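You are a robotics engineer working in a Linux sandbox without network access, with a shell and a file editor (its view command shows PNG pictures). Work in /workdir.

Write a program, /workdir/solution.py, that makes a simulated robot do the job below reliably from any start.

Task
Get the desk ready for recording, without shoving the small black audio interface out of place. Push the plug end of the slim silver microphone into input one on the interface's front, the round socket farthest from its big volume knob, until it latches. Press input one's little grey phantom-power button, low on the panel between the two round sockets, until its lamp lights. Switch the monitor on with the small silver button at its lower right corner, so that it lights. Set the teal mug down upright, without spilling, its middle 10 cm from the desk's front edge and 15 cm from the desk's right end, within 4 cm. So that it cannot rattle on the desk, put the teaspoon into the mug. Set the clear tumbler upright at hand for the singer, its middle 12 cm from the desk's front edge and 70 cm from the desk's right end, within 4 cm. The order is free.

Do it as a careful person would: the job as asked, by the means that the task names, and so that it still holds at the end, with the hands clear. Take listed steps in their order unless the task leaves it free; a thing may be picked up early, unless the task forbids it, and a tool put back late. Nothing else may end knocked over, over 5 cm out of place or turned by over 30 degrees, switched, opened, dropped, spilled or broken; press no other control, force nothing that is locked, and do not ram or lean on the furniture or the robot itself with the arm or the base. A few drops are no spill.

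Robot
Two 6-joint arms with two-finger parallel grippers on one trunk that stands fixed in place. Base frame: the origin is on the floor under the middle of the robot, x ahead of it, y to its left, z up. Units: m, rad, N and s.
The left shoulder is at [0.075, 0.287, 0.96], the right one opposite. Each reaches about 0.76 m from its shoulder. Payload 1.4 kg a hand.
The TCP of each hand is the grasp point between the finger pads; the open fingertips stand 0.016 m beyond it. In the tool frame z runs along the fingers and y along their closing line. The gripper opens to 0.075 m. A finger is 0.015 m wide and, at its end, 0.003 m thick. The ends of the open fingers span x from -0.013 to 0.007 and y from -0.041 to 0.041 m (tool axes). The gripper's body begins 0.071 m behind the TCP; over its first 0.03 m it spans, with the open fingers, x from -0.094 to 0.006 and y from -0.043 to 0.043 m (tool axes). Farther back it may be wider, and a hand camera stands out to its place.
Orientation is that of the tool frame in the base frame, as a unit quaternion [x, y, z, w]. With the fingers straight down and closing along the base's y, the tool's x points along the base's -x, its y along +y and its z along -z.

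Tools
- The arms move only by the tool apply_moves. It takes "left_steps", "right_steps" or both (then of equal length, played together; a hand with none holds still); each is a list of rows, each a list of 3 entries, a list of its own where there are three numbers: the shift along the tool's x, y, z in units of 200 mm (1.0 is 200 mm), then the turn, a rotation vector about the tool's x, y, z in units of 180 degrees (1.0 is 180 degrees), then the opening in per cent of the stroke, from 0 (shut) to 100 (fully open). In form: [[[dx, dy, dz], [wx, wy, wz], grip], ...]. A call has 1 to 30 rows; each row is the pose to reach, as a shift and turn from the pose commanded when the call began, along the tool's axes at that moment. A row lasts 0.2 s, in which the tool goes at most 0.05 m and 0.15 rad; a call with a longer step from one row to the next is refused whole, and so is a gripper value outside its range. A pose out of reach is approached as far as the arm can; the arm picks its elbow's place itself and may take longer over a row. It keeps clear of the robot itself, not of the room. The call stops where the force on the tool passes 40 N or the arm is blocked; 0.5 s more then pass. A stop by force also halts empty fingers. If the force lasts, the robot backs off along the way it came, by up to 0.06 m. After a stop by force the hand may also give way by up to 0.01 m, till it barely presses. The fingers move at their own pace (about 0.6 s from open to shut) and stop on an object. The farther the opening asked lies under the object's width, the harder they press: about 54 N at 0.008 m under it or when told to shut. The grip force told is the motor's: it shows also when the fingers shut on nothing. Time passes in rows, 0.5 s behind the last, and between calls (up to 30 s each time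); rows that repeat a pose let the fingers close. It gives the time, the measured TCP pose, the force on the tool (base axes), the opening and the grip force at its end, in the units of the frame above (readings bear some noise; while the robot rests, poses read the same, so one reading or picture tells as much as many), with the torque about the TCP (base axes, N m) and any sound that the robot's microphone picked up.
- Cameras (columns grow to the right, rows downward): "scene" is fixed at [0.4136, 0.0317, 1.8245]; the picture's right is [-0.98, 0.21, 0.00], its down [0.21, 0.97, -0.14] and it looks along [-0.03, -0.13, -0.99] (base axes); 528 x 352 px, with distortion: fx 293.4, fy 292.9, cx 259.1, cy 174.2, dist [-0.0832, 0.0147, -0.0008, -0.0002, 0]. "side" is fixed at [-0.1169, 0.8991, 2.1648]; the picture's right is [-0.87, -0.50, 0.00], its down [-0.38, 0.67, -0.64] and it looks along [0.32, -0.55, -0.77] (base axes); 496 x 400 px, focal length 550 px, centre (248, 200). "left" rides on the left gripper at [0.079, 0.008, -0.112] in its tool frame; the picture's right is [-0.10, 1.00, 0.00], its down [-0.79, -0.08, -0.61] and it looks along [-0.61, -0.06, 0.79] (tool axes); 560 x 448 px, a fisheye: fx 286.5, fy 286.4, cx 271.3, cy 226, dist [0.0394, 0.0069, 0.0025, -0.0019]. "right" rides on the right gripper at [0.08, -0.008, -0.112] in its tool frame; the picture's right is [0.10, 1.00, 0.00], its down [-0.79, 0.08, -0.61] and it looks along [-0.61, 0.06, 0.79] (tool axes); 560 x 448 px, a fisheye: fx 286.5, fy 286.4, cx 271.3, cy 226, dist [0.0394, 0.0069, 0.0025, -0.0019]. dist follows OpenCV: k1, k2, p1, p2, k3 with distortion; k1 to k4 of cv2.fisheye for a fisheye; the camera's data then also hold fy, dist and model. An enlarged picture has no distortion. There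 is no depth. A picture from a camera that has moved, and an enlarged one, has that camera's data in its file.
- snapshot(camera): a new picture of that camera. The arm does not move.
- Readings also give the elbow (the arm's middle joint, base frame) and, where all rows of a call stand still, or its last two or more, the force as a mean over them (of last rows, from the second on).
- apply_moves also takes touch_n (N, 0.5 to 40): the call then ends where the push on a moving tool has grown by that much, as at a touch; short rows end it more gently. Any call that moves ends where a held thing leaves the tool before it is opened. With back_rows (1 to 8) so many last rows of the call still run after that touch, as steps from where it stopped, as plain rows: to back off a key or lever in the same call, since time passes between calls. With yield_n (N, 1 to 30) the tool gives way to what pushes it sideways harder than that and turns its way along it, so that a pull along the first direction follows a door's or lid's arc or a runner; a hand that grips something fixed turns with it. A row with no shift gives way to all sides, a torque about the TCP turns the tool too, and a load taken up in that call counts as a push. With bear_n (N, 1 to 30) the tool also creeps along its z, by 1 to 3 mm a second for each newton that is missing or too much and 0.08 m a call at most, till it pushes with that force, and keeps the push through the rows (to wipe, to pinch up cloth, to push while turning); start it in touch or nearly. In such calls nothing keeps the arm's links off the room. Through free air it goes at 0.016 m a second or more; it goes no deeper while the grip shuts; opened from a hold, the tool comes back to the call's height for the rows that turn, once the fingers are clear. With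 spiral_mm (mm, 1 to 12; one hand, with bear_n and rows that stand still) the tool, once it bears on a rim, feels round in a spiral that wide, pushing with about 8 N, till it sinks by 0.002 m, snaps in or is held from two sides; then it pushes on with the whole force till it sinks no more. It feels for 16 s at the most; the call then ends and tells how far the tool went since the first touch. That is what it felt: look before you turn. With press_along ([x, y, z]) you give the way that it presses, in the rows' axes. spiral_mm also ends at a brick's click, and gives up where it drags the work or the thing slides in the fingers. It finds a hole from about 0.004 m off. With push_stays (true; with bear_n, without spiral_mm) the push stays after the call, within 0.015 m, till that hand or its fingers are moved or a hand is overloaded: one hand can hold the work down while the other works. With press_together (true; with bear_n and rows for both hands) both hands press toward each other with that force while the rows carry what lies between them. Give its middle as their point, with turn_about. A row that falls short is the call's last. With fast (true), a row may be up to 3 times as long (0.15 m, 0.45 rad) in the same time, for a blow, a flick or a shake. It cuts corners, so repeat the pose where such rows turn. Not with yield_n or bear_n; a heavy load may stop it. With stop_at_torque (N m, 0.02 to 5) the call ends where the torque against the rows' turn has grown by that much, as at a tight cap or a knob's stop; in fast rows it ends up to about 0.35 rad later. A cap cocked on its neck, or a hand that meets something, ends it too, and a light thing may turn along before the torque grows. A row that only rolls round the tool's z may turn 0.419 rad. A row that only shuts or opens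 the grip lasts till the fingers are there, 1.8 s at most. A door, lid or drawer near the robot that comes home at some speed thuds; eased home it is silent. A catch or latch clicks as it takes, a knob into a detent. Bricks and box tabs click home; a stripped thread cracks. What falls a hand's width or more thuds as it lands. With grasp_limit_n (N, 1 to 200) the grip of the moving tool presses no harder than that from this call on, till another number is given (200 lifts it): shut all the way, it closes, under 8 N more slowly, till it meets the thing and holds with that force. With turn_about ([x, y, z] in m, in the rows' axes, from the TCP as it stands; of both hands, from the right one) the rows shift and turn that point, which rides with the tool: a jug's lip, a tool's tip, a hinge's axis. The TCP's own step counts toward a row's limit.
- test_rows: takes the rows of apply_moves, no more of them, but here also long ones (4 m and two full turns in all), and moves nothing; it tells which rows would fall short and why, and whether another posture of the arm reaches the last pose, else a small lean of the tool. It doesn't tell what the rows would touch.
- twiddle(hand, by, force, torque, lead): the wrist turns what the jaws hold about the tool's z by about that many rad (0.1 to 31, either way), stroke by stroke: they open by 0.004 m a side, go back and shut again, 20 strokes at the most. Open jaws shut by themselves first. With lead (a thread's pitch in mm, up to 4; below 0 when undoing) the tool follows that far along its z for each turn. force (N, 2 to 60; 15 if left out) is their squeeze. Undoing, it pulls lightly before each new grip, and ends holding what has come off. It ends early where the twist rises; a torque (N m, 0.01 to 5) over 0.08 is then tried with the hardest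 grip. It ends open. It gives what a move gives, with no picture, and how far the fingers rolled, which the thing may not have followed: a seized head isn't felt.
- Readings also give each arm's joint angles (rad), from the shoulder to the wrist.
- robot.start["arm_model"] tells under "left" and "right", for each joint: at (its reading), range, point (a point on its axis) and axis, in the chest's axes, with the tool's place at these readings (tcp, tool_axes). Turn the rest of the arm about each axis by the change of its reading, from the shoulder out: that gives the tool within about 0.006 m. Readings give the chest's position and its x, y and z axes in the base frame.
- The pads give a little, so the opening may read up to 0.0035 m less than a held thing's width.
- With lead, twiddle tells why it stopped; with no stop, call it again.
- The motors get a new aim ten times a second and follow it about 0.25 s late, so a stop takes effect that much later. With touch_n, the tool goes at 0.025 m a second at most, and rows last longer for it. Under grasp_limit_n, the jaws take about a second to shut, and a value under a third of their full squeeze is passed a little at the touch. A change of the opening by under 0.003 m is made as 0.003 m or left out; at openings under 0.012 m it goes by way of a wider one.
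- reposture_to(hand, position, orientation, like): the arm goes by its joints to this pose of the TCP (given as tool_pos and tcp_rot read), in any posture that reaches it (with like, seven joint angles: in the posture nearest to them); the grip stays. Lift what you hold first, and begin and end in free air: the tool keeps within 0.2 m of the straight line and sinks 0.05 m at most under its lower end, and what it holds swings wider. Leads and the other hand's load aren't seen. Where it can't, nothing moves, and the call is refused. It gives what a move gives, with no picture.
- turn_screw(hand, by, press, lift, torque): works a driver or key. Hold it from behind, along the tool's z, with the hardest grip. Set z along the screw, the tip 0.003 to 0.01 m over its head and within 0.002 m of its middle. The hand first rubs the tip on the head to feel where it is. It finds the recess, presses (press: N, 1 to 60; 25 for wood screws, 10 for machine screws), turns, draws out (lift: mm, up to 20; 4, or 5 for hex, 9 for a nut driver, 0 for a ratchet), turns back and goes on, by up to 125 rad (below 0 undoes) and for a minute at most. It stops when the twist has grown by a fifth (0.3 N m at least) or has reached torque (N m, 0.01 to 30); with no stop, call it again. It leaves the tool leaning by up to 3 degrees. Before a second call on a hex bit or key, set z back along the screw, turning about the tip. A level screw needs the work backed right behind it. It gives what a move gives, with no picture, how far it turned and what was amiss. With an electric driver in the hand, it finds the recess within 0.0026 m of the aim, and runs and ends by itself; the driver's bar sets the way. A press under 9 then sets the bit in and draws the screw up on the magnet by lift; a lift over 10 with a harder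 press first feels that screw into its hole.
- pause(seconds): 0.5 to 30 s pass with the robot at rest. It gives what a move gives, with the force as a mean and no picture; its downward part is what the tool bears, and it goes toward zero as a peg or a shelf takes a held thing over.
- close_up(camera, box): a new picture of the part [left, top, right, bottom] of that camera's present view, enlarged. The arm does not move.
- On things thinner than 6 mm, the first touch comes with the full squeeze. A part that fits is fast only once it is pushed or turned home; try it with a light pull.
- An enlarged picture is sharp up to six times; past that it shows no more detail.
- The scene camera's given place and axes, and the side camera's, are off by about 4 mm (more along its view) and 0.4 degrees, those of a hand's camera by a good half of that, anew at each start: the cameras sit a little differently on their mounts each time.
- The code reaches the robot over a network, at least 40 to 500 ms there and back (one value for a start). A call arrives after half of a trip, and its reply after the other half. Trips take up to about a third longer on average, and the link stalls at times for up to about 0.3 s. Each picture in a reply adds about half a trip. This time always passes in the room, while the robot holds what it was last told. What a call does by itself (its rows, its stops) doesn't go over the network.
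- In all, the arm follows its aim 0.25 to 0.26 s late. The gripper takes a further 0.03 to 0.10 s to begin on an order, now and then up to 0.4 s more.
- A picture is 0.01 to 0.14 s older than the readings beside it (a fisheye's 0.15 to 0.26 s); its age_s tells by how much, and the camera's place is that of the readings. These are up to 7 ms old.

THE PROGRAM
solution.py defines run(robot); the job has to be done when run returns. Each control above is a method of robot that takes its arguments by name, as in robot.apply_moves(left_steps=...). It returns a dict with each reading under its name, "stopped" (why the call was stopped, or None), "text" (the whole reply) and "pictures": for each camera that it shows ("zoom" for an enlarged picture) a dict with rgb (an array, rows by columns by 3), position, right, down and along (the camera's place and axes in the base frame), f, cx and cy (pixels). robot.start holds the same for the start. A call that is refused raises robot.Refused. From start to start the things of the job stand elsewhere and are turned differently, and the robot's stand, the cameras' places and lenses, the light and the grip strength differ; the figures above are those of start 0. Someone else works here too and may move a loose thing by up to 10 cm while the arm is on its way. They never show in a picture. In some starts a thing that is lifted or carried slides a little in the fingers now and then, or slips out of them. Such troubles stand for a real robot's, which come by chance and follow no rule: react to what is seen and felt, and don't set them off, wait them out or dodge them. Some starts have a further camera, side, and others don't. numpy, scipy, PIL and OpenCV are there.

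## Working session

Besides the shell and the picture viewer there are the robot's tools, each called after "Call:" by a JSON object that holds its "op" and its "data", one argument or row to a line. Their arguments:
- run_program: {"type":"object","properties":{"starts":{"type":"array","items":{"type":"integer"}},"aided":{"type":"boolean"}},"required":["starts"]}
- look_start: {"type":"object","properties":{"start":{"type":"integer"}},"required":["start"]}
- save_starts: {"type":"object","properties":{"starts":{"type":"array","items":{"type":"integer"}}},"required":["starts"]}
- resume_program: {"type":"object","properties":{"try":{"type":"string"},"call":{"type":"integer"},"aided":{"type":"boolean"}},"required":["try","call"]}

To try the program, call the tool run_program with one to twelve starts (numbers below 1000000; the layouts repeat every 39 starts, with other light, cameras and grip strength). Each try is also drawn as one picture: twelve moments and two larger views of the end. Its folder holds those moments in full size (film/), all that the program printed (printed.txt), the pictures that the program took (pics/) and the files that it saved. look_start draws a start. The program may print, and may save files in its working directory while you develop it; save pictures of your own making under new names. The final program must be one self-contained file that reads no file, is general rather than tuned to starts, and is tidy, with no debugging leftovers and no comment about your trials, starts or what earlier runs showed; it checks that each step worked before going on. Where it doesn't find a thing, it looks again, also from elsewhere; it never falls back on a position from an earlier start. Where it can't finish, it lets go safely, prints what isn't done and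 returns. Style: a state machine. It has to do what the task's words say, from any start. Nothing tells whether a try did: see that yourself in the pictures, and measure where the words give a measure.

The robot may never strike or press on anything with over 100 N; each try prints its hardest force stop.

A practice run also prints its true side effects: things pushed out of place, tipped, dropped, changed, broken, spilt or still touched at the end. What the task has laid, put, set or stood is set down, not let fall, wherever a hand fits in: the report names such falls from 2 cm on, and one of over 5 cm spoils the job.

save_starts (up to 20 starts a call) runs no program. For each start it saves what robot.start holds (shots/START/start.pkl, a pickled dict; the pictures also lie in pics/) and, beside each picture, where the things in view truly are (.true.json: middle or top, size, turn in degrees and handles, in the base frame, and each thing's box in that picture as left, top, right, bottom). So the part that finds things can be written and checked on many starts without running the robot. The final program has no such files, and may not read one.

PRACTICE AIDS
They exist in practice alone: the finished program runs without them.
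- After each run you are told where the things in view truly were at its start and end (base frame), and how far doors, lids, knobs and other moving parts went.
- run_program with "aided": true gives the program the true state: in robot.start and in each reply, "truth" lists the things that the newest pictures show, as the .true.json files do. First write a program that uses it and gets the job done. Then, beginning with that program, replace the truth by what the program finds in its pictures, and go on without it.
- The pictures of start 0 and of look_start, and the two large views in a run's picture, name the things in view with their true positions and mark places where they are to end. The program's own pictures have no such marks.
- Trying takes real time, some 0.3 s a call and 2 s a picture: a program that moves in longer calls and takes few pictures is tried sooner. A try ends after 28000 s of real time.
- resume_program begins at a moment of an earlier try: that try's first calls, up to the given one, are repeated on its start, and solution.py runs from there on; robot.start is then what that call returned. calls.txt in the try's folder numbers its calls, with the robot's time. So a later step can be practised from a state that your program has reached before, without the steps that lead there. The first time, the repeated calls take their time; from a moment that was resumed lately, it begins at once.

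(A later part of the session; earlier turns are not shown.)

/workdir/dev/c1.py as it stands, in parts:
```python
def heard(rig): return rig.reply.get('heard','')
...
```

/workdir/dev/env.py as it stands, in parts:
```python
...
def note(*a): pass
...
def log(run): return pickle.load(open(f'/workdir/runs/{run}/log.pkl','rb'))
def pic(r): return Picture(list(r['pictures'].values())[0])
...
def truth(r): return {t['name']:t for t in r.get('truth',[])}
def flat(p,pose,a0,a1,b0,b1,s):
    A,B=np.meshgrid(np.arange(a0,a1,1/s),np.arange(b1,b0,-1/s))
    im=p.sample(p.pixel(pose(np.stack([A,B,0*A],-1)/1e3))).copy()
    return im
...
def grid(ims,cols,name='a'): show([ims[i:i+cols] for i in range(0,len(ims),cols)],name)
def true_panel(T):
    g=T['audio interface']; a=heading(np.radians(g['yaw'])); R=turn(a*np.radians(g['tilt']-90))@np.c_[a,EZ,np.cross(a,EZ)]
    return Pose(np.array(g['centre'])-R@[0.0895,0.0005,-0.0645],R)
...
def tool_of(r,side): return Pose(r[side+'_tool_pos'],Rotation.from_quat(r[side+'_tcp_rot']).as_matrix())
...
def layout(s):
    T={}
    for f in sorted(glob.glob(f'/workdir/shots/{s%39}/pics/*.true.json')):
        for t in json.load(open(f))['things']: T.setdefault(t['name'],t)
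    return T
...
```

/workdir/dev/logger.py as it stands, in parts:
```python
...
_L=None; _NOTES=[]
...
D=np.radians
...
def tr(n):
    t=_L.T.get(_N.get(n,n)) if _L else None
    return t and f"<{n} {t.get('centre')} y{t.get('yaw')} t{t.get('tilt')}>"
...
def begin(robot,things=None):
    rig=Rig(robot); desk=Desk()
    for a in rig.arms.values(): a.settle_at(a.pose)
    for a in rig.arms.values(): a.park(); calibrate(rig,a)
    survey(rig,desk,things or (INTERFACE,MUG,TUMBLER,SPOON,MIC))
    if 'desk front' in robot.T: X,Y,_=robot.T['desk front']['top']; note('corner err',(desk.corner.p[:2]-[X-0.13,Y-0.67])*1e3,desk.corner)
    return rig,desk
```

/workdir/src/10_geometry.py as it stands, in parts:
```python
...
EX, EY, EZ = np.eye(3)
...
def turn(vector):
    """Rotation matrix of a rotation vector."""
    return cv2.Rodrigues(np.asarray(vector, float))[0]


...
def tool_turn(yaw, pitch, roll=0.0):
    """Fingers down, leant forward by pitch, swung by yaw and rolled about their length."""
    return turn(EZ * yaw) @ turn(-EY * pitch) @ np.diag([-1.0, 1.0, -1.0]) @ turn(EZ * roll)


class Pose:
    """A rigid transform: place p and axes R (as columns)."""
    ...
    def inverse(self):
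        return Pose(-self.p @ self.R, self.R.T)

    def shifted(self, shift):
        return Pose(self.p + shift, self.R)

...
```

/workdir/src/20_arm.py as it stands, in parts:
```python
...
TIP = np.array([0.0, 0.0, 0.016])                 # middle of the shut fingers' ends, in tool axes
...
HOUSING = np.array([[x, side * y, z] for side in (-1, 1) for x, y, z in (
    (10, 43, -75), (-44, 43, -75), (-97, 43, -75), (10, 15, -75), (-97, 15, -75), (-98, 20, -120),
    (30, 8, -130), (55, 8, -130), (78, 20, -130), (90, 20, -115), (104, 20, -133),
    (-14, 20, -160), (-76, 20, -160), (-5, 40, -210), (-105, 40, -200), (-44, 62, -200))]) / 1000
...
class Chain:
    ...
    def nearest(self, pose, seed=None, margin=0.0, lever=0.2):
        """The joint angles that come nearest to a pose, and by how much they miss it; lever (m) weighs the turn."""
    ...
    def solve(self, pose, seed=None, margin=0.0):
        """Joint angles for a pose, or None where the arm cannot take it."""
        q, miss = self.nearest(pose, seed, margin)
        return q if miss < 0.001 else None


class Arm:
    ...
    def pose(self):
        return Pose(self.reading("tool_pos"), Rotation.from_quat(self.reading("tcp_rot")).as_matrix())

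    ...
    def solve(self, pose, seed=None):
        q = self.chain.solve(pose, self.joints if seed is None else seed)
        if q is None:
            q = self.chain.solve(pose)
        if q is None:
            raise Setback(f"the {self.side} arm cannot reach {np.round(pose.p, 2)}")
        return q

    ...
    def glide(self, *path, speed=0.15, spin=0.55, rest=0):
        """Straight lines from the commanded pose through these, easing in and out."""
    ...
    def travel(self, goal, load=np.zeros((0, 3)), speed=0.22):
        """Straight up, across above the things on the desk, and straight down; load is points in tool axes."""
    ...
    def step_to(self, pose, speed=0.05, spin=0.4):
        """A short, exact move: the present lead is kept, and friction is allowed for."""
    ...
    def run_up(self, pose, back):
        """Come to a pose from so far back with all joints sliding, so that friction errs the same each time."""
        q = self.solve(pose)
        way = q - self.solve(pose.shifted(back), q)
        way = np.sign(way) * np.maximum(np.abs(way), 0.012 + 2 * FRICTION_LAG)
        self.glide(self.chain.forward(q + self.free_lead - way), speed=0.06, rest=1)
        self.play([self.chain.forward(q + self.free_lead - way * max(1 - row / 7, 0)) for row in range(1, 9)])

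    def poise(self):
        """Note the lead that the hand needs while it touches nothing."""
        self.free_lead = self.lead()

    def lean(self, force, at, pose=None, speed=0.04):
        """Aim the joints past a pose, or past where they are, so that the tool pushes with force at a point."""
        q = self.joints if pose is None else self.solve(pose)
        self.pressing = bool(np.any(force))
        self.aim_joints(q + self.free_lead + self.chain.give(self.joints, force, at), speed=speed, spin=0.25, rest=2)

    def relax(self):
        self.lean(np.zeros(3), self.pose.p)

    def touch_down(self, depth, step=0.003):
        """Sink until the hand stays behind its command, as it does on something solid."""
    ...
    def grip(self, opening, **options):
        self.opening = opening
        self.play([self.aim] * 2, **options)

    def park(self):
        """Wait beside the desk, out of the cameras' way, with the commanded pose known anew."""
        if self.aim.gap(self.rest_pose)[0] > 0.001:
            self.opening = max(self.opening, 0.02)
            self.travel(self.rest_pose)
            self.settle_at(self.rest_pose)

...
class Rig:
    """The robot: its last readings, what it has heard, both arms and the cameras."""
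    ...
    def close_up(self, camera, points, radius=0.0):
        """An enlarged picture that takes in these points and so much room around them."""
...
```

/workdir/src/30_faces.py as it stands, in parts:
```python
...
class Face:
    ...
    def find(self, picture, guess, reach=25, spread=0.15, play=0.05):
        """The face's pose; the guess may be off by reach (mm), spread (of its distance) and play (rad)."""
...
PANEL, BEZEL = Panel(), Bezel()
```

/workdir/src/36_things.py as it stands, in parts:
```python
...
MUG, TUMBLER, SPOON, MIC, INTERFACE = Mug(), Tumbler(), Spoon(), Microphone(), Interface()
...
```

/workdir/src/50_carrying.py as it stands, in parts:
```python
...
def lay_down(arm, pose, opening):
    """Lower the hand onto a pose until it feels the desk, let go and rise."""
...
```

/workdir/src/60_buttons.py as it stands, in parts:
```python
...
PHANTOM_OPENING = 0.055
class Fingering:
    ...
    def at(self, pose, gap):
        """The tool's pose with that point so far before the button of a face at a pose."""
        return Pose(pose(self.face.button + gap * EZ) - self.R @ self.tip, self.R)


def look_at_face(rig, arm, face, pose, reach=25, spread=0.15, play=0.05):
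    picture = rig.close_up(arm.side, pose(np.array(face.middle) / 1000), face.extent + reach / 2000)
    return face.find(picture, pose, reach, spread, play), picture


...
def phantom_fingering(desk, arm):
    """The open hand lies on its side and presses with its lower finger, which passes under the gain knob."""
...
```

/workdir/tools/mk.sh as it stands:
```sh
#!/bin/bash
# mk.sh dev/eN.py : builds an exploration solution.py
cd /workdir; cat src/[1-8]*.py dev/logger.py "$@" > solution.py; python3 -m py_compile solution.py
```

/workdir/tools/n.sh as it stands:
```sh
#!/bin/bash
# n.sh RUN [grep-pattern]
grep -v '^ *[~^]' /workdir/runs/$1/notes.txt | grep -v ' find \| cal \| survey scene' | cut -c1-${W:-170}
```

```bash
cd /workdir && python3 tools/pics.py 2 440 033_start5:61 033_start2:62 && cat > dev/x2.py <<'E'
def which(robot):
    import glob,json
    p=np.array(robot.start['pictures']['scene']['position'])
    for s in range(39):
        q=np.array(json.load(open(glob.glob(f'/workdir/shots/{s}/pics/*scene.json')[0]))['position'])
        if np.abs(p-q).max()<2e-3: return s
def shove(rig,robot,d):
    arm=rig.left; arm.opening=0.055; o=np.array(robot.T['desk front']['top'])-[0.335,0.25,0.728]; c=o+[0.579,0.178,0.728]
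    R=tool_turn(D(-15),D(40)); p=Pose(c-R@TIP,R); arm.travel(p.shifted(0.04*EZ)); note(tr('usb stick'))
    arm.step_to(p.shifted(0.02*EZ)); arm.touch_down(0.04); arm.relax(); arm.grip(0.0); h=arm.pose
    arm.step_to(h.shifted(0.02*EZ)); lay_down(arm,h.shifted(-d*EX),0.04); note(tr('usb stick')); arm.park()
def second(rig,desk,count):
    arm,panel=rig.left,desk.panel(); fg=phantom_fingering(desk,arm); arm.opening=PHANTOM_OPENING
    sh=lambda p: p.shifted(p.R[:,0]*0.043)
    arm.travel(fg.at(sh(panel),0.045).shifted(0.02*EZ))
    panel=look_at_face(rig,arm,PANEL,panel,35,0.2,0.15)[0]; n=0
    for i in range(6):
        for gap in (0.02,0.01):
            arm.step_to(fg.at(sh(panel),gap)); panel=look_at_face(rig,arm,PANEL,panel,15,0.07,0.1)[0]
        out=panel.R[:,2]; arm.poise(); rig.heard=''
        arm.run_up(fg.at(sh(panel),0.006),0.01*out); arm.poise(); arm.run_up(fg.at(sh(panel),0.001),0.01*out)
        for force in (0,0.8,1.6,2.4):
            arm.lean(-force*out,arm.pose(fg.tip),fg.at(sh(panel),-0.0015),speed=0.02)
            note('press',force,(sh(panel).inverse()(arm.pose(fg.tip))-PANEL.button)*1e3,rig.heard.strip(),_L.T['input two phantom power button']['now'],tr('box'))
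            if 'click' in rig.heard: break
        arm.lean(0*EZ,arm.pose.p,fg.at(sh(panel),0.0)); arm.sliding=np.sign(arm.solve(fg.at(sh(panel),0.0))-arm.solve(fg.at(sh(panel),0.02)))
        arm.step_to(fg.at(sh(panel),0.03)); note('out',(sh(panel).inverse()(arm.pose(fg.tip))-PANEL.button)*1e3,rig.heard.strip())
        n+='click' in rig.heard
        if n>=count: break
    rig.close_up('left',panel([0.08,0,0]),0.12); arm.glide(arm.aim.shifted(0.02*out)); arm.park()
def main(robot):
    s=which(robot); rig,desk=begin(robot,(INTERFACE,MIC,TUMBLER))
    shove(rig,robot,{0:0.03,4:0.045}[s]); second(rig,desk,{0:1,4:2}[s])
E
tools/mk.sh dev/x2.py; python3 - <<'E'
exec(open('/workdir/dev/env.py').read())
print([(s,layout(s)['tumbler']['centre'],layout(s)['desk front']['top']) for s in (0,4)])
E
```

```text
2
[(0, [0.449, 0.307, 0.774], [0.385, 0.25, 0.728]), (4, [0.484, 0.251, 0.774], [0.385, 0.25, 0.728])]
```

View /workdir/view/a.png

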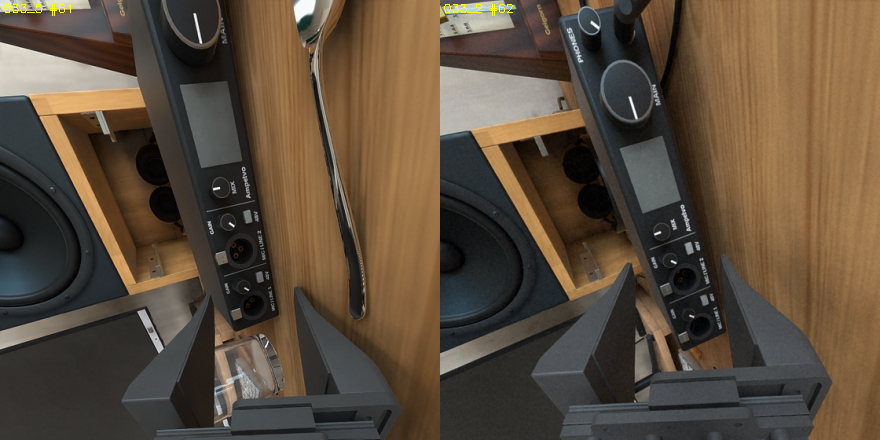

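Call:
{"op": "run_program", "data": {
  "starts": [0,4],
  "aided": true
}}

```text
start 0: the program ran to its end; ended at 152 s after 91 calls; force stops 0; side effects: none; picture: runs/034_start0/film.png
truly, at the start (base frame, m): audio interface middle [0.555, -0.057, 0.761], turned -84.0 degrees; mug middle [0.394, -0.339, 0.775], turned 103.0 degrees; desk front top [0.385, 0.25, 0.728], turned -90.0 degrees; teaspoon middle [0.336, -0.147, 0.735], turned 14.0 degrees; tumbler middle [0.449, 0.307, 0.774], turned -91.0 degrees; condenser microphone middle [0.332, 0.2, 0.738], turned -90.0 degrees; input one gain knob middle [0.48, 0.003, 0.78], turned to 0.0 degrees (shut 0.0, open 270.0); input two gain knob middle [0.484, -0.04, 0.781], turned to 0.0 degrees (shut 0.0, open 270.0); monitor mix knob middle [0.487, -0.059, 0.78], turned to 135.0 degrees (shut 0.0, open 270.0); main volume knob middle [0.492, -0.129, 0.776], turned to 45.0 degrees (shut 0.0, open 270.0); memory card middle [0.546, 0.182, 0.729], turned -78.0 degrees; headphone volume knob middle [0.497, -0.158, 0.783], turned to 0.0 degrees (shut 0.0, open 270.0); headphone plug middle [0.502, -0.158, 0.755], turned -84.0 degrees
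truly, at the end (base frame, m): audio interface middle [0.558, -0.052, 0.751], turned -87.0 degrees; input one phantom power button middle [0.488, 0.011, 0.741], slid to -0.0 (shut 0.0, open 0.002); monitor power button middle [0.721, 0.135, 0.868], slid to -0.0 (shut 0.0, open 0.002); mug middle [0.394, -0.339, 0.775], turned 103.0 degrees; desk front top [0.385, 0.25, 0.728], turned -90.0 degrees; teaspoon middle [0.336, -0.147, 0.735], turned 14.0 degrees; tumbler middle [0.449, 0.307, 0.774], turned -91.0 degrees
truly, parts that move: input one gain knob turns from 0 (shut) to 270 (open) degrees: 0 at the start, 0 to 0 on the way, 0 at the end; input two gain knob turns from 0 (shut) to 270 (open) degrees: 0 at the start, 0 to 0.2 on the way, 0.2 at the end; monitor mix knob turns from 0 (shut) to 270 (open) degrees: 135 at the start, 135 to 135 on the way, 135 at the end; main volume knob turns from 0 (shut) to 270 (open) degrees: 45 at the start, 45 to 45 on the way, 45 at the end; headphone volume knob turns from 0 (shut) to 270 (open) degrees: 0 at the start, 0 to 0 on the way, 0 at the end; monitor power button slides from 0 (shut) to 2 (open) mm: -0 at the start, -0 to -0 on the way, -0 at the end; keypad plus key slides from 0 (shut) to 2 (open) mm: -0 at the start, -0 to -0 on the way, -0 at the end; enter key slides from 0 (shut) to 2 (open) mm: -0 at the start, -0 to -0 on the way, -0 at the end

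start 4: the program ran to its end; ended at 187 s after 101 calls; force stops 0; side effects: none; picture: runs/034_start4/film.png
truly, at the start (base frame, m): audio interface middle [0.555, -0.057, 0.761], turned -84.0 degrees; mug middle [0.429, -0.234, 0.775], turned -149.0 degrees; desk front top [0.385, 0.25, 0.728], turned -90.0 degrees; teaspoon middle [0.315, -0.277, 0.735], turned 86.0 degrees; tumbler middle [0.484, 0.251, 0.774], turned -27.0 degrees; condenser microphone middle [0.332, 0.2, 0.738], turned -90.0 degrees; headphone volume knob middle [0.497, -0.158, 0.783], turned to 0.0 degrees (shut 0.0, open 270.0); main volume knob middle [0.492, -0.129, 0.776], turned to 45.0 degrees (shut 0.0, open 270.0); monitor mix knob middle [0.487, -0.059, 0.78], turned to 135.0 degrees (shut 0.0, open 270.0); input two gain knob middle [0.484, -0.04, 0.781], turned to 0.0 degrees (shut 0.0, open 270.0); headphone plug middle [0.502, -0.158, 0.755], turned -84.0 degrees; memory card middle [0.546, 0.182, 0.729], turned -78.0 degrees; enter key middle [0.584, 0.24, 0.736], slid to -0.0 (shut 0.0, open 0.002); keypad point key middle [0.584, 0.258, 0.736], slid to -0.0 (shut 0.0, open 0.002); keypad zero key middle [0.583, 0.284, 0.736], slid to -0.0 (shut 0.0, open 0.002); keypad equals key middle [0.603, 0.241, 0.738], slid to -0.0 (shut 0.0, open 0.002)
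truly, at the end (base frame, m): audio interface middle [0.555, -0.05, 0.751], turned -87.0 degrees; input one phantom power button middle [0.486, 0.014, 0.741], slid to -0.0 (shut 0.0, open 0.002); mug middle [0.429, -0.234, 0.775], turned -149.0 degrees; desk front top [0.385, 0.25, 0.728], turned -90.0 degrees; teaspoon middle [0.315, -0.277, 0.735], turned 86.0 degrees; tumbler middle [0.465, 0.232, 0.774], turned -52.0 degrees
truly, parts that move: headphone volume knob turns from 0 (shut) to 270 (open) degrees: 0 at the start, 0 to 0 on the way, 0 at the end; main volume knob turns from 0 (shut) to 270 (open) degrees: 45 at the start, 45 to 45 on the way, 45 at the end; monitor mix knob turns from 0 (shut) to 270 (open) degrees: 135 at the start, 135 to 135 on the way, 135 at the end; input two gain knob turns from 0 (shut) to 270 (open) degrees: 0 at the start, 0 to 0.2 on the way, 0.2 at the end; enter key slides from 0 (shut) to 2 (open) mm: -0 at the start, -0 to -0 on the way, -0 at the end; keypad point key slides from 0 (shut) to 2 (open) mm: -0 at the start, -0 to -0 on the way, -0 at the end; keypad zero key slides from 0 (shut) to 2 (open) mm: -0 at the start, -0 to -0 on the way, -0 at the end; keypad equals key slides from 0 (shut) to 2 (open) mm: -0 at the start, -0 to -0 on the way, -0 at the end
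```

```bash
cd /workdir && for s in 0 4; do echo "-- $s"; tools/n.sh 034_start$s | grep -v 'corner\|gap ' | sed 's/^#\([0-9]*\) t[0-9]* /\1 /; s/, /,/g' | cut -c1-120; done; cat > /tmp/a.py <<'E'
exec(open('dev/env.py').read())
ims=[]
for run,ii in (('033_start5',None),('032_start9',(364,373,469))):
    L=log(run); T={}
    for i,(n,k,r) in enumerate(L):
        T.update(truth(r))
        if n=='close_up' and k['camera']=='left' and (i in ii if ii else i>50):
            p=pic(r)
            try: P=PANEL.find(p,true_panel(T),35,0.2,0.15)
            except Setback: continue
            im=flat(p,P,-22,75,-22,22,4); cv2.putText(im,f'{run[-6:]} {i}',(2,10),0,0.35,(255,255,0)); ims.append(im)
grid(ims[-8:],2)
E
python3 /tmp/a.py
```

```text
-- 0
22 <usb stick [0.629,0.178,0.732] y-105.0 t90>
39 <usb stick [0.609,0.186,0.732] y-108.0 t90>
55 press 0 [ 3.2 3.3 -0.5]  -0 <box [0.556,-0.057,0.761] y-84.0 t81>
56 press 0.8 [ 3.3 2.8 -0.6]  -0 <box [0.556,-0.057,0.761] y-84.0 t81>
57 press 1.6 [ 0.5 0.6 -2.8]  -0 <box [0.557,-0.057,0.758] y-83.0 t84>
58 press 2.4 [-7.2 -9.7 -5.1]  -0 <box [0.557,-0.052,0.753] y-86.0 t89>
60 out [ 4.4 13. 31.3] 
69 press 0 [ 6.5 3. -0.4]  -0 <box [0.556,-0.052,0.751] y-86.0 t90>
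70 press 0.8 [ 6.3 3.2 -0.7]  -0 <box [0.556,-0.052,0.751] y-86.0 t90>
71 press 1.6 [ 6.3 3.4 -0.9]  -0 <box [0.557,-0.052,0.751] y-86.0 t90>
72 press 2.4 [ 4.6 3.8 -3. ]  -0 <box [0.558,-0.052,0.751] y-87.0 t90>
74 out [-5.9 -3. 29.9] 
82   ! click  ['run_up','second','main','run']
83 press 0 [ 0.3 1.7 -1. ] click 0.0015 <box [0.558,-0.052,0.751] y-86.0 t90>
85 out [-1.9 -0.8 31.3] click
91 end real 294 cpu 6.19
-- 4
22 <usb stick [0.629,0.178,0.732] y-105.0 t90>
37 <usb stick [0.601,0.182,0.732] y-85.0 t90>
53 press 0 [-0.455 -0.744 -0.778]  -0 <box [0.555,-0.056,0.758] y-84.0 t84>
54 press 0.8 [-1.6 -1.7 -1.3]  -0 <box [0.555,-0.054,0.757] y-85.0 t85>
55 press 1.6 [-8. -9.8 -1.8]  -0 <box [0.554,-0.051,0.753] y-86.0 t88>
56 press 2.4 [ -9. -11.4 -2.2]  -0 <box [0.554,-0.05,0.752] y-87.0 t89>
58 out [ 4.5 12.8 29.3] 
67 press 0 [ 3.8 3.2 -0.4]  -0 <box [0.554,-0.05,0.751] y-87.0 t90>
68 press 0.8 [ 4.6 3.7 -1.2]  -0 <box [0.554,-0.05,0.751] y-87.0 t90>
69 press 1.6 [ 4.6 3.6 -1.6]  -0 <box [0.554,-0.05,0.751] y-87.0 t90>
70 press 2.4 [ 3.3 4. -3.2]  -0 <box [0.555,-0.05,0.751] y-87.0 t90>
72 out [-6.6 -3. 31.7] 
81   ! click  ['glide','aim_joints','lean','second']
81 press 0 [ 0.902 -0.368 0.008] click 0.0012 <box [0.555,-0.05,0.751] y-87.0 t90>
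83 out [-2.8 -0.9 30.6] click
92 press 0 [-0.434 0.588 0.093]  0.0008 <box [0.555,-0.05,0.751] y-87.0 t90>
93   ! click  ['glide','aim_joints','lean','second']
93 press 0.8 [-0.371 0.466 -0.771] click 0.0015 <box [0.555,-0.05,0.751] y-87.0 t90>
95 out [-3.1 -2.3 30. ] click
101 end real 391 cpu 6.45
```

View /workdir/view/a.png

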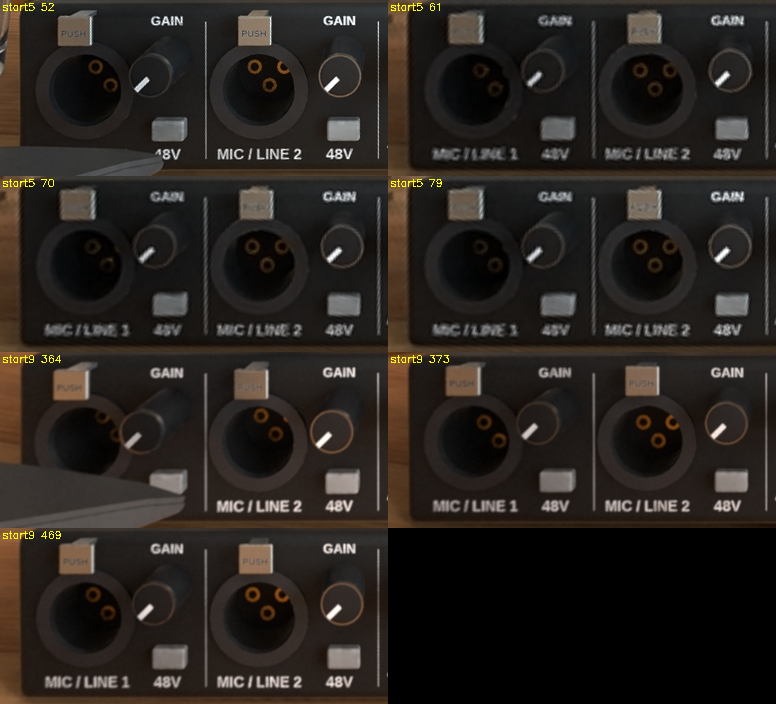

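```bash
cd /workdir
cat > dev/fr.py <<'E'
exec(open('dev/env.py').read())
import re
def moves(run):
    L=log(run)
    class Rb: start=L[0][2]
    rig=Rig(Rb); aim={s:a.pose for s,a in rig.arms.items()}; out=[]
    for i,(n,k,r) in enumerate(L[1:],1):
        if 'left_tool_pos' not in r or n in('close_up','snapshot'): continue
        q0={s:a.joints for s,a in rig.arms.items()}; rig.reply=r
        if n=='reposture_to': aim[k['hand']]=Pose(k['position'],Rotation.from_quat(k['orientation']).as_matrix()); continue
        for s,a in rig.arms.items():
            if s+'_steps' in k:
                rows=k[s+'_steps']; short=re.search(r"out of reach.*?row (\d+)",r['text']); row=rows[int(short[1])-1 if short else -1]
                a0=a.chain.nearest(aim[s],q0[s])[0]
                aim[s]=aim[s]@Pose(np.array(row[0])*0.2,turn(np.array(row[1])*np.pi)); q=a.joints; a1=a.chain.nearest(aim[s],q)[0]
                out.append(dict(i=i,side=s,by=r['by'],q0=q0[s],q=q,a0=a0,a1=a1,rows=len(rows),w=a.width,ok=not(short or r.get('stopped')),F=np.array(r[s+'_wrist_force'])))
        if r.get('stopped'): aim={s:a.pose for s,a in rig.arms.items()}
    return out
if __name__=='__main__':
    for run in sys.argv[1:]:
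        M=moves(run); pickle.dump(M,open(f'runs/{run}/moves.pkl','wb'))
        for side in ('left','right'):
            m=[x for x in M if x['side']==side and x['ok'] and any(f in x['by'][:4] for f in('travel','step_to','follow','run_up'))]
            if len(m)<8: continue
            lead=np.array([x['a1']-x['q'] for x in m])*1e3; d=np.array([x['q']-x['q0'] for x in m])*1e3; da=np.array([x['a1']-x['a0'] for x in m])*1e3
            print(run,side,len(m),' | '.join(f"{np.median(lead[d[:,j]>8,j]):.0f}~{np.std(lead[d[:,j]>8,j]):.0f},{np.median(lead[d[:,j]<-8,j]):.0f}~{np.std(lead[d[:,j]<-8,j]):.0f}" for j in range(6)))
E
python3 dev/fr.py 032_start1 032_start9 033_start1 033_start2 033_start5 034_start0 034_start4 2>/dev/null; python3 - <<'E'
import pickle,numpy as np
np.set_printoptions(precision=0,suppress=True,linewidth=200)
for x in pickle.load(open('/workdir/runs/032_start9/moves.pkl','rb')):
    if 57<=x['i']<=66: print(x['i'],x['by'][3],x['rows'],'da',(x['a1']-x['a0'])*1e3,'dq',(x['q']-x['q0'])*1e3,'lead',(x['a1']-x['q'])*1e3)
E
```

```text
032_start1 left 67 4~2,-4~2 | 7~7,-12~6 | 4~4,-10~29 | -8~19,-12~7 | 7~5,-3~3 | 5~4,-5~8
032_start1 right 85 3~2,-4~1 | 11~4,-11~8 | 3~6,-9~8 | 7~7,-7~9 | 4~2,-4~5 | 5~2,-4~3
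032_start9 left 116 5~5,-4~3 | 9~6,-10~5 | 5~6,-9~7 | 5~7,-7~6 | 6~6,-6~5 | 1~4,-6~3
032_start9 right 112 4~6,-3~4 | 10~21,-3~10 | 4~13,-8~23 | 3~19,-6~26 | 4~3,-3~25 | 6~4,-6~11
033_start1 left 41 7~2,-4~1 | 16~4,-17~4 | 5~2,-9~6 | 10~6,-12~3 | 6~3,-3~3 | 5~2,-5~2
033_start1 right 9 4~1,-4~1 | 12~5,-14~4 | 7~0,-7~8 | 5~1,-4~7 | 4~1,-5~0 | 2~2,-5~3
033_start2 left 21 5~2,-3~2 | 14~3,-19~5 | 1~9,-6~5 | 5~5,-3~3 | 7~4,-5~3 | 2~3,-2~3
033_start2 right 9 3~1,-6~3 | 7~12,-18~4 | 15~10,-4~22 | 5~6,-14~1 | 6~0,-7~0 | 3~1,-4~1
033_start5 left 27 4~2,-4~1 | 10~3,-15~4 | 5~6,-6~5 | 1~8,-11~7 | 5~2,-4~3 | 7~3,-5~3
033_start5 right 9 3~1,-6~3 | 8~1,-10~3 | 9~0,-10~2 | 10~2,-8~2 | 4~1,-3~0 | 3~1,-2~1
034_start0 left 36 4~2,-4~2 | 11~3,-14~4 | 5~7,-7~4 | 5~4,-11~6 | 5~4,-6~4 | 2~3,-4~3
034_start4 left 43 5~1,-4~2 | 11~6,-13~3 | 7~5,-8~4 | 7~8,-7~7 | 7~3,-4~3 | 6~4,-5~4
57 travel 30 da [2226. -117.  557. -301.  159. -919.] dq [2221. -101.  538. -288.  153. -915.] lead [  4. -10.  14. -10.   4.  -5.]
58 travel 8 da [ 537.  -28.  134.  -72.   38. -222.] dq [ 541.  -42.  146.  -79.   41. -217.] lead [  0.   5.   3.  -3.   1. -10.]
59 travel 4 da [  -0.  167.  145. -312.   -0.   -0.] dq [  -0.  128.  132. -270.  -11.   -9.] lead [  0.  43.  15. -44.  12.  -1.]
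61 step_to 4 da [ -37.  102.   84. -165.   18.   41.] dq [-43.  22.  32. -46. -97.  -8.] lead [   6.  123.   67. -164.  127.   48.]
63 step_to 8 da [  19.  131.   86. -206.  104.   40.] dq [  44.  198.  129. -300.  226.   91.] lead [-18.  56.  24. -69.   5.  -3.]
64 step_to 4 da [ -37.  -66.  -56.   76. -135.  -59.] dq [-51.  -9. -22.  38. -95. -57.] lead [ -4.   0.  -9. -31. -35.  -6.]
65 touch_down 2 da [  0.  11.   0. -11.   0.   0.] dq [ 0.  1. -1. -0. -0.  0.] lead [ -5.  10.  -8. -42. -35.  -6.]
66 touch_down 2 da [  0.  11.   0. -11.   0.  -0.] dq [-1.  0. -0. -0. -0.  2.] lead [ -3.  20.  -7. -53. -35.  -8.]
```

```bash
cd /workdir && ls runs/032_start9/pics | sed -n '1,12p' | tr '\n' ' '; ls runs/032_start9/pics | wc -l; ls runs/032_start9/film; sed -n '60,63p' runs/032_start9/calls.txt | cut -c1-200; python3 - <<'E'
exec(open('/workdir/dev/env.py').read())
L=log('032_start9')
for i in (58,59,61,63): print(i,L[i][2]['right_wrist_force'],L[i][2]['right_moment'],L[i][2]['right_tcp_rot'],L[i][2]['right_elbow'],[l for l in L[i][2]['text'].split('\n') if not l.startswith(('left_','right_','time','chest'))])
class Rb: start=L[0][2]
rig=Rig(Rb); t=tool_of(L[61][2],'right'); print(t(HOUSING).round(3)[[0,6,8,9,10,16,22,24,25,26]], rig.right.chain.base)
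E
```

```text
000_left.json 000_left.png 000_right.json 000_right.png 000_scene.json 000_scene.png 000_side.json 000_side.png 008_zoom.json 008_zoom.png 016_zoom.json 016_zoom.png 620
00_0s.png
01_38s.png
02_73s.png
03_127s.png
04_182s.png
05_262s.png
06_374s.png
07_520s.png
08_683s.png
09_846s.png
10_995s.png
11_1160s.png
60 96.5 s close_up
61 99.1 s apply_moves
62 99.4 s close_up
63 102.6 s apply_moves
58 [3.0, 2.4, 0.9] [-0.04, 0.07, -0.09] [0.782, -0.61, 0.103, 0.077] [0.1049, -0.2339, 1.217] ["right joints allow a turn about the tool's z of: [3.142, -1.222]"]
59 [0.4, -0.8, 11.6] [0.91, 0.9, -0.15] [0.785, -0.608, 0.097, 0.073] [0.124, -0.2071, 1.207] ["right joints allow a turn about the tool's z of: [3.142, 0.0]"]
61 [2.5, -2.9, 37.2] [3.12, 2.82, -0.05] [0.774, -0.626, 0.047, 0.082] [0.131, -0.2058, 1.2052] ["right joints allow a turn about the tool's z of: [2.967, 0.0]"]
63 [-5.0, 3.1, 17.5] [0.26, 0.16, -0.06] [0.757, -0.627, 0.165, 0.079] [0.153, -0.1649, 1.181] ["right joints allow a turn about the tool's z of: [0.873, -0.349]"]
[[ 0.289 -0.124  0.884]
 [ 0.261 -0.14   0.943]
 [ 0.283 -0.184  0.951]
 [ 0.285 -0.198  0.938]
 [ 0.288 -0.208  0.959]
 [ 0.205 -0.141  0.889]
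 [ 0.245 -0.143  0.945]
 [ 0.244 -0.192  0.954]
 [ 0.246 -0.206  0.941]
 [ 0.249 -0.216  0.961]] [ 0.06   -0.2999  0.9191]
```

```bash
cd /workdir; ls; wc -l src/*; cat tools/mk.sh; cat dev/main.py; cat dev/logger.py
```

```text
__pycache__
dev
pics
runs
shots
solution.py
src
start0
tools
view
  145 src/10_geometry.py
  329 src/20_arm.py
  183 src/30_faces.py
   37 src/32_fingers.py
   80 src/34_outlines.py
  294 src/36_things.py
   66 src/40_desk.py
   94 src/45_survey.py
  150 src/50_carrying.py
  155 src/55_spoon.py
  107 src/60_buttons.py
  188 src/65_plugging.py
  167 src/80_job.py
    4 src/90_run.py
 1999 total
#!/bin/bash
# mk.sh dev/eN.py : builds an exploration solution.py
cd /workdir; cat src/[1-8]*.py dev/logger.py "$@" > solution.py; python3 -m py_compile solution.py
def main(robot): Job(robot).run()


import pickle,inspect,traceback,time as _time
_L=None; _NOTES=[]
class _Logged:
    def __init__(s,robot): s._r=robot; s.start=robot.start; s.Refused=robot.Refused; s.log=[('start',{},robot.start)]; s.T={}; s.T.update(truth(robot.start)); s.t=0
    def __getattr__(s,name):
        f=getattr(s._r,name)
        def g(**k):
            try: r=f(**k)
            except s.Refused as e: note('REFUSED',name,str(e)[:200]); s.log.append((name,k,{'refused':str(e)})); raise
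            st=[fr.function for fr in inspect.stack(0)[1:9]]
            q=dict(r); q['by']=st; s.T.update(truth(r)); s.t=r.get('time',s.t)
            if name not in('close_up','snapshot'): q.pop('pictures',None)
            s.log.append((name,k,q))
            if r.get('heard') or r.get('stopped'): note('  !',r.get('heard',''),r.get('stopped') or '',st[2:6])
            return r
        return g
def truth(r): return {t['name']:t for t in r.get('truth',[])}
np.set_printoptions(precision=3, suppress=True, linewidth=200)
D=np.radians
def true_pose(T,th):
    if th is MUG:
        t=T['mug']; h=heading(D(t['yaw'])); return Pose(np.r_[(np.array(t['centre'])-0.019*h)[:2],0.823],turn(EZ*D(t['yaw'])))
    if th is TUMBLER: return Pose(np.r_[T['tumbler']['centre'][:2],0.82],np.eye(3))
    if th is SPOON: return Pose(T['teaspoon']['centre'],turn(EZ*D(T['teaspoon']['yaw'])))
    if th is MIC: return Pose(T['condenser microphone']['centre'],np.eye(3))
    t=T['audio interface']; return Pose(t['centre'],turn(EZ*D(t['yaw']+90)))
_N={'mug':'mug','tum':'tumbler','spoon':'teaspoon','mic':'condenser microphone','box':'audio interface'}
def tr(n):
    t=_L.T.get(_N.get(n,n)) if _L else None
    return t and f"<{n} {t.get('centre')} y{t.get('yaw')} t{t.get('tilt')}>"
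def _fmt(a):
    if isinstance(a,Picture): return ''
    if isinstance(a,Thing): return a.name[4:]
    if isinstance(a,Pose): return f"{a.p.round(3)}y{np.degrees(bearing(a.R[:,0])):.0f}"
    if isinstance(a,np.ndarray): return str(a.round(1) if np.abs(a).max()>1.5 else a.round(4)).replace('  ',' ')
    if isinstance(a,float): return f"{a:.3g}"
    return str(a)
def note(*a):
    if _L is None: return
    if isinstance(a[0],str) and a[0]=='survey' and a[3] is not None:
        try: Q=true_pose(_L.T,a[2]); a=a+('err',(a[3].p-Q.p)[:2]*1e3,round(np.degrees(wrap(bearing(a[3].R[:,0])-bearing(Q.R[:,0])))))
        except KeyError: pass
    if isinstance(a[0],str) and a[0]=='corner' and 'desk front' in _L.T: X,Y,_=_L.T['desk front']['top']; a=a+('err',(a[2].p[:2]-[X-0.13,Y-0.67])*1e3)
    _NOTES.append(f"#{len(_L.log)-1} t{_L.t:.0f} "+' '.join(map(_fmt,a)))
def run(robot):
    global _L
    _L=_Logged(robot); t0=_time.time()
    try: main(_L)
    except Exception: _NOTES.append(traceback.format_exc()); print(_NOTES[-1][-300:])
    finally:
        note('end real',_time.time()-t0,'cpu',_time.process_time())
        pickle.dump(_L.log,open('log.pkl','wb')); open('notes.txt','w').write('\n'.join(_NOTES)+'\n')
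def begin(robot,things=None):
    rig=Rig(robot); desk=Desk()
    for a in rig.arms.values(): a.settle_at(a.pose)
    for a in rig.arms.values(): a.park(); calibrate(rig,a)
    survey(rig,desk,things or (INTERFACE,MUG,TUMBLER,SPOON,MIC))
    if 'desk front' in robot.T: X,Y,_=robot.T['desk front']['top']; note('corner err',(desk.corner.p[:2]-[X-0.13,Y-0.67])*1e3,desk.corner)
    return rig,desk
```

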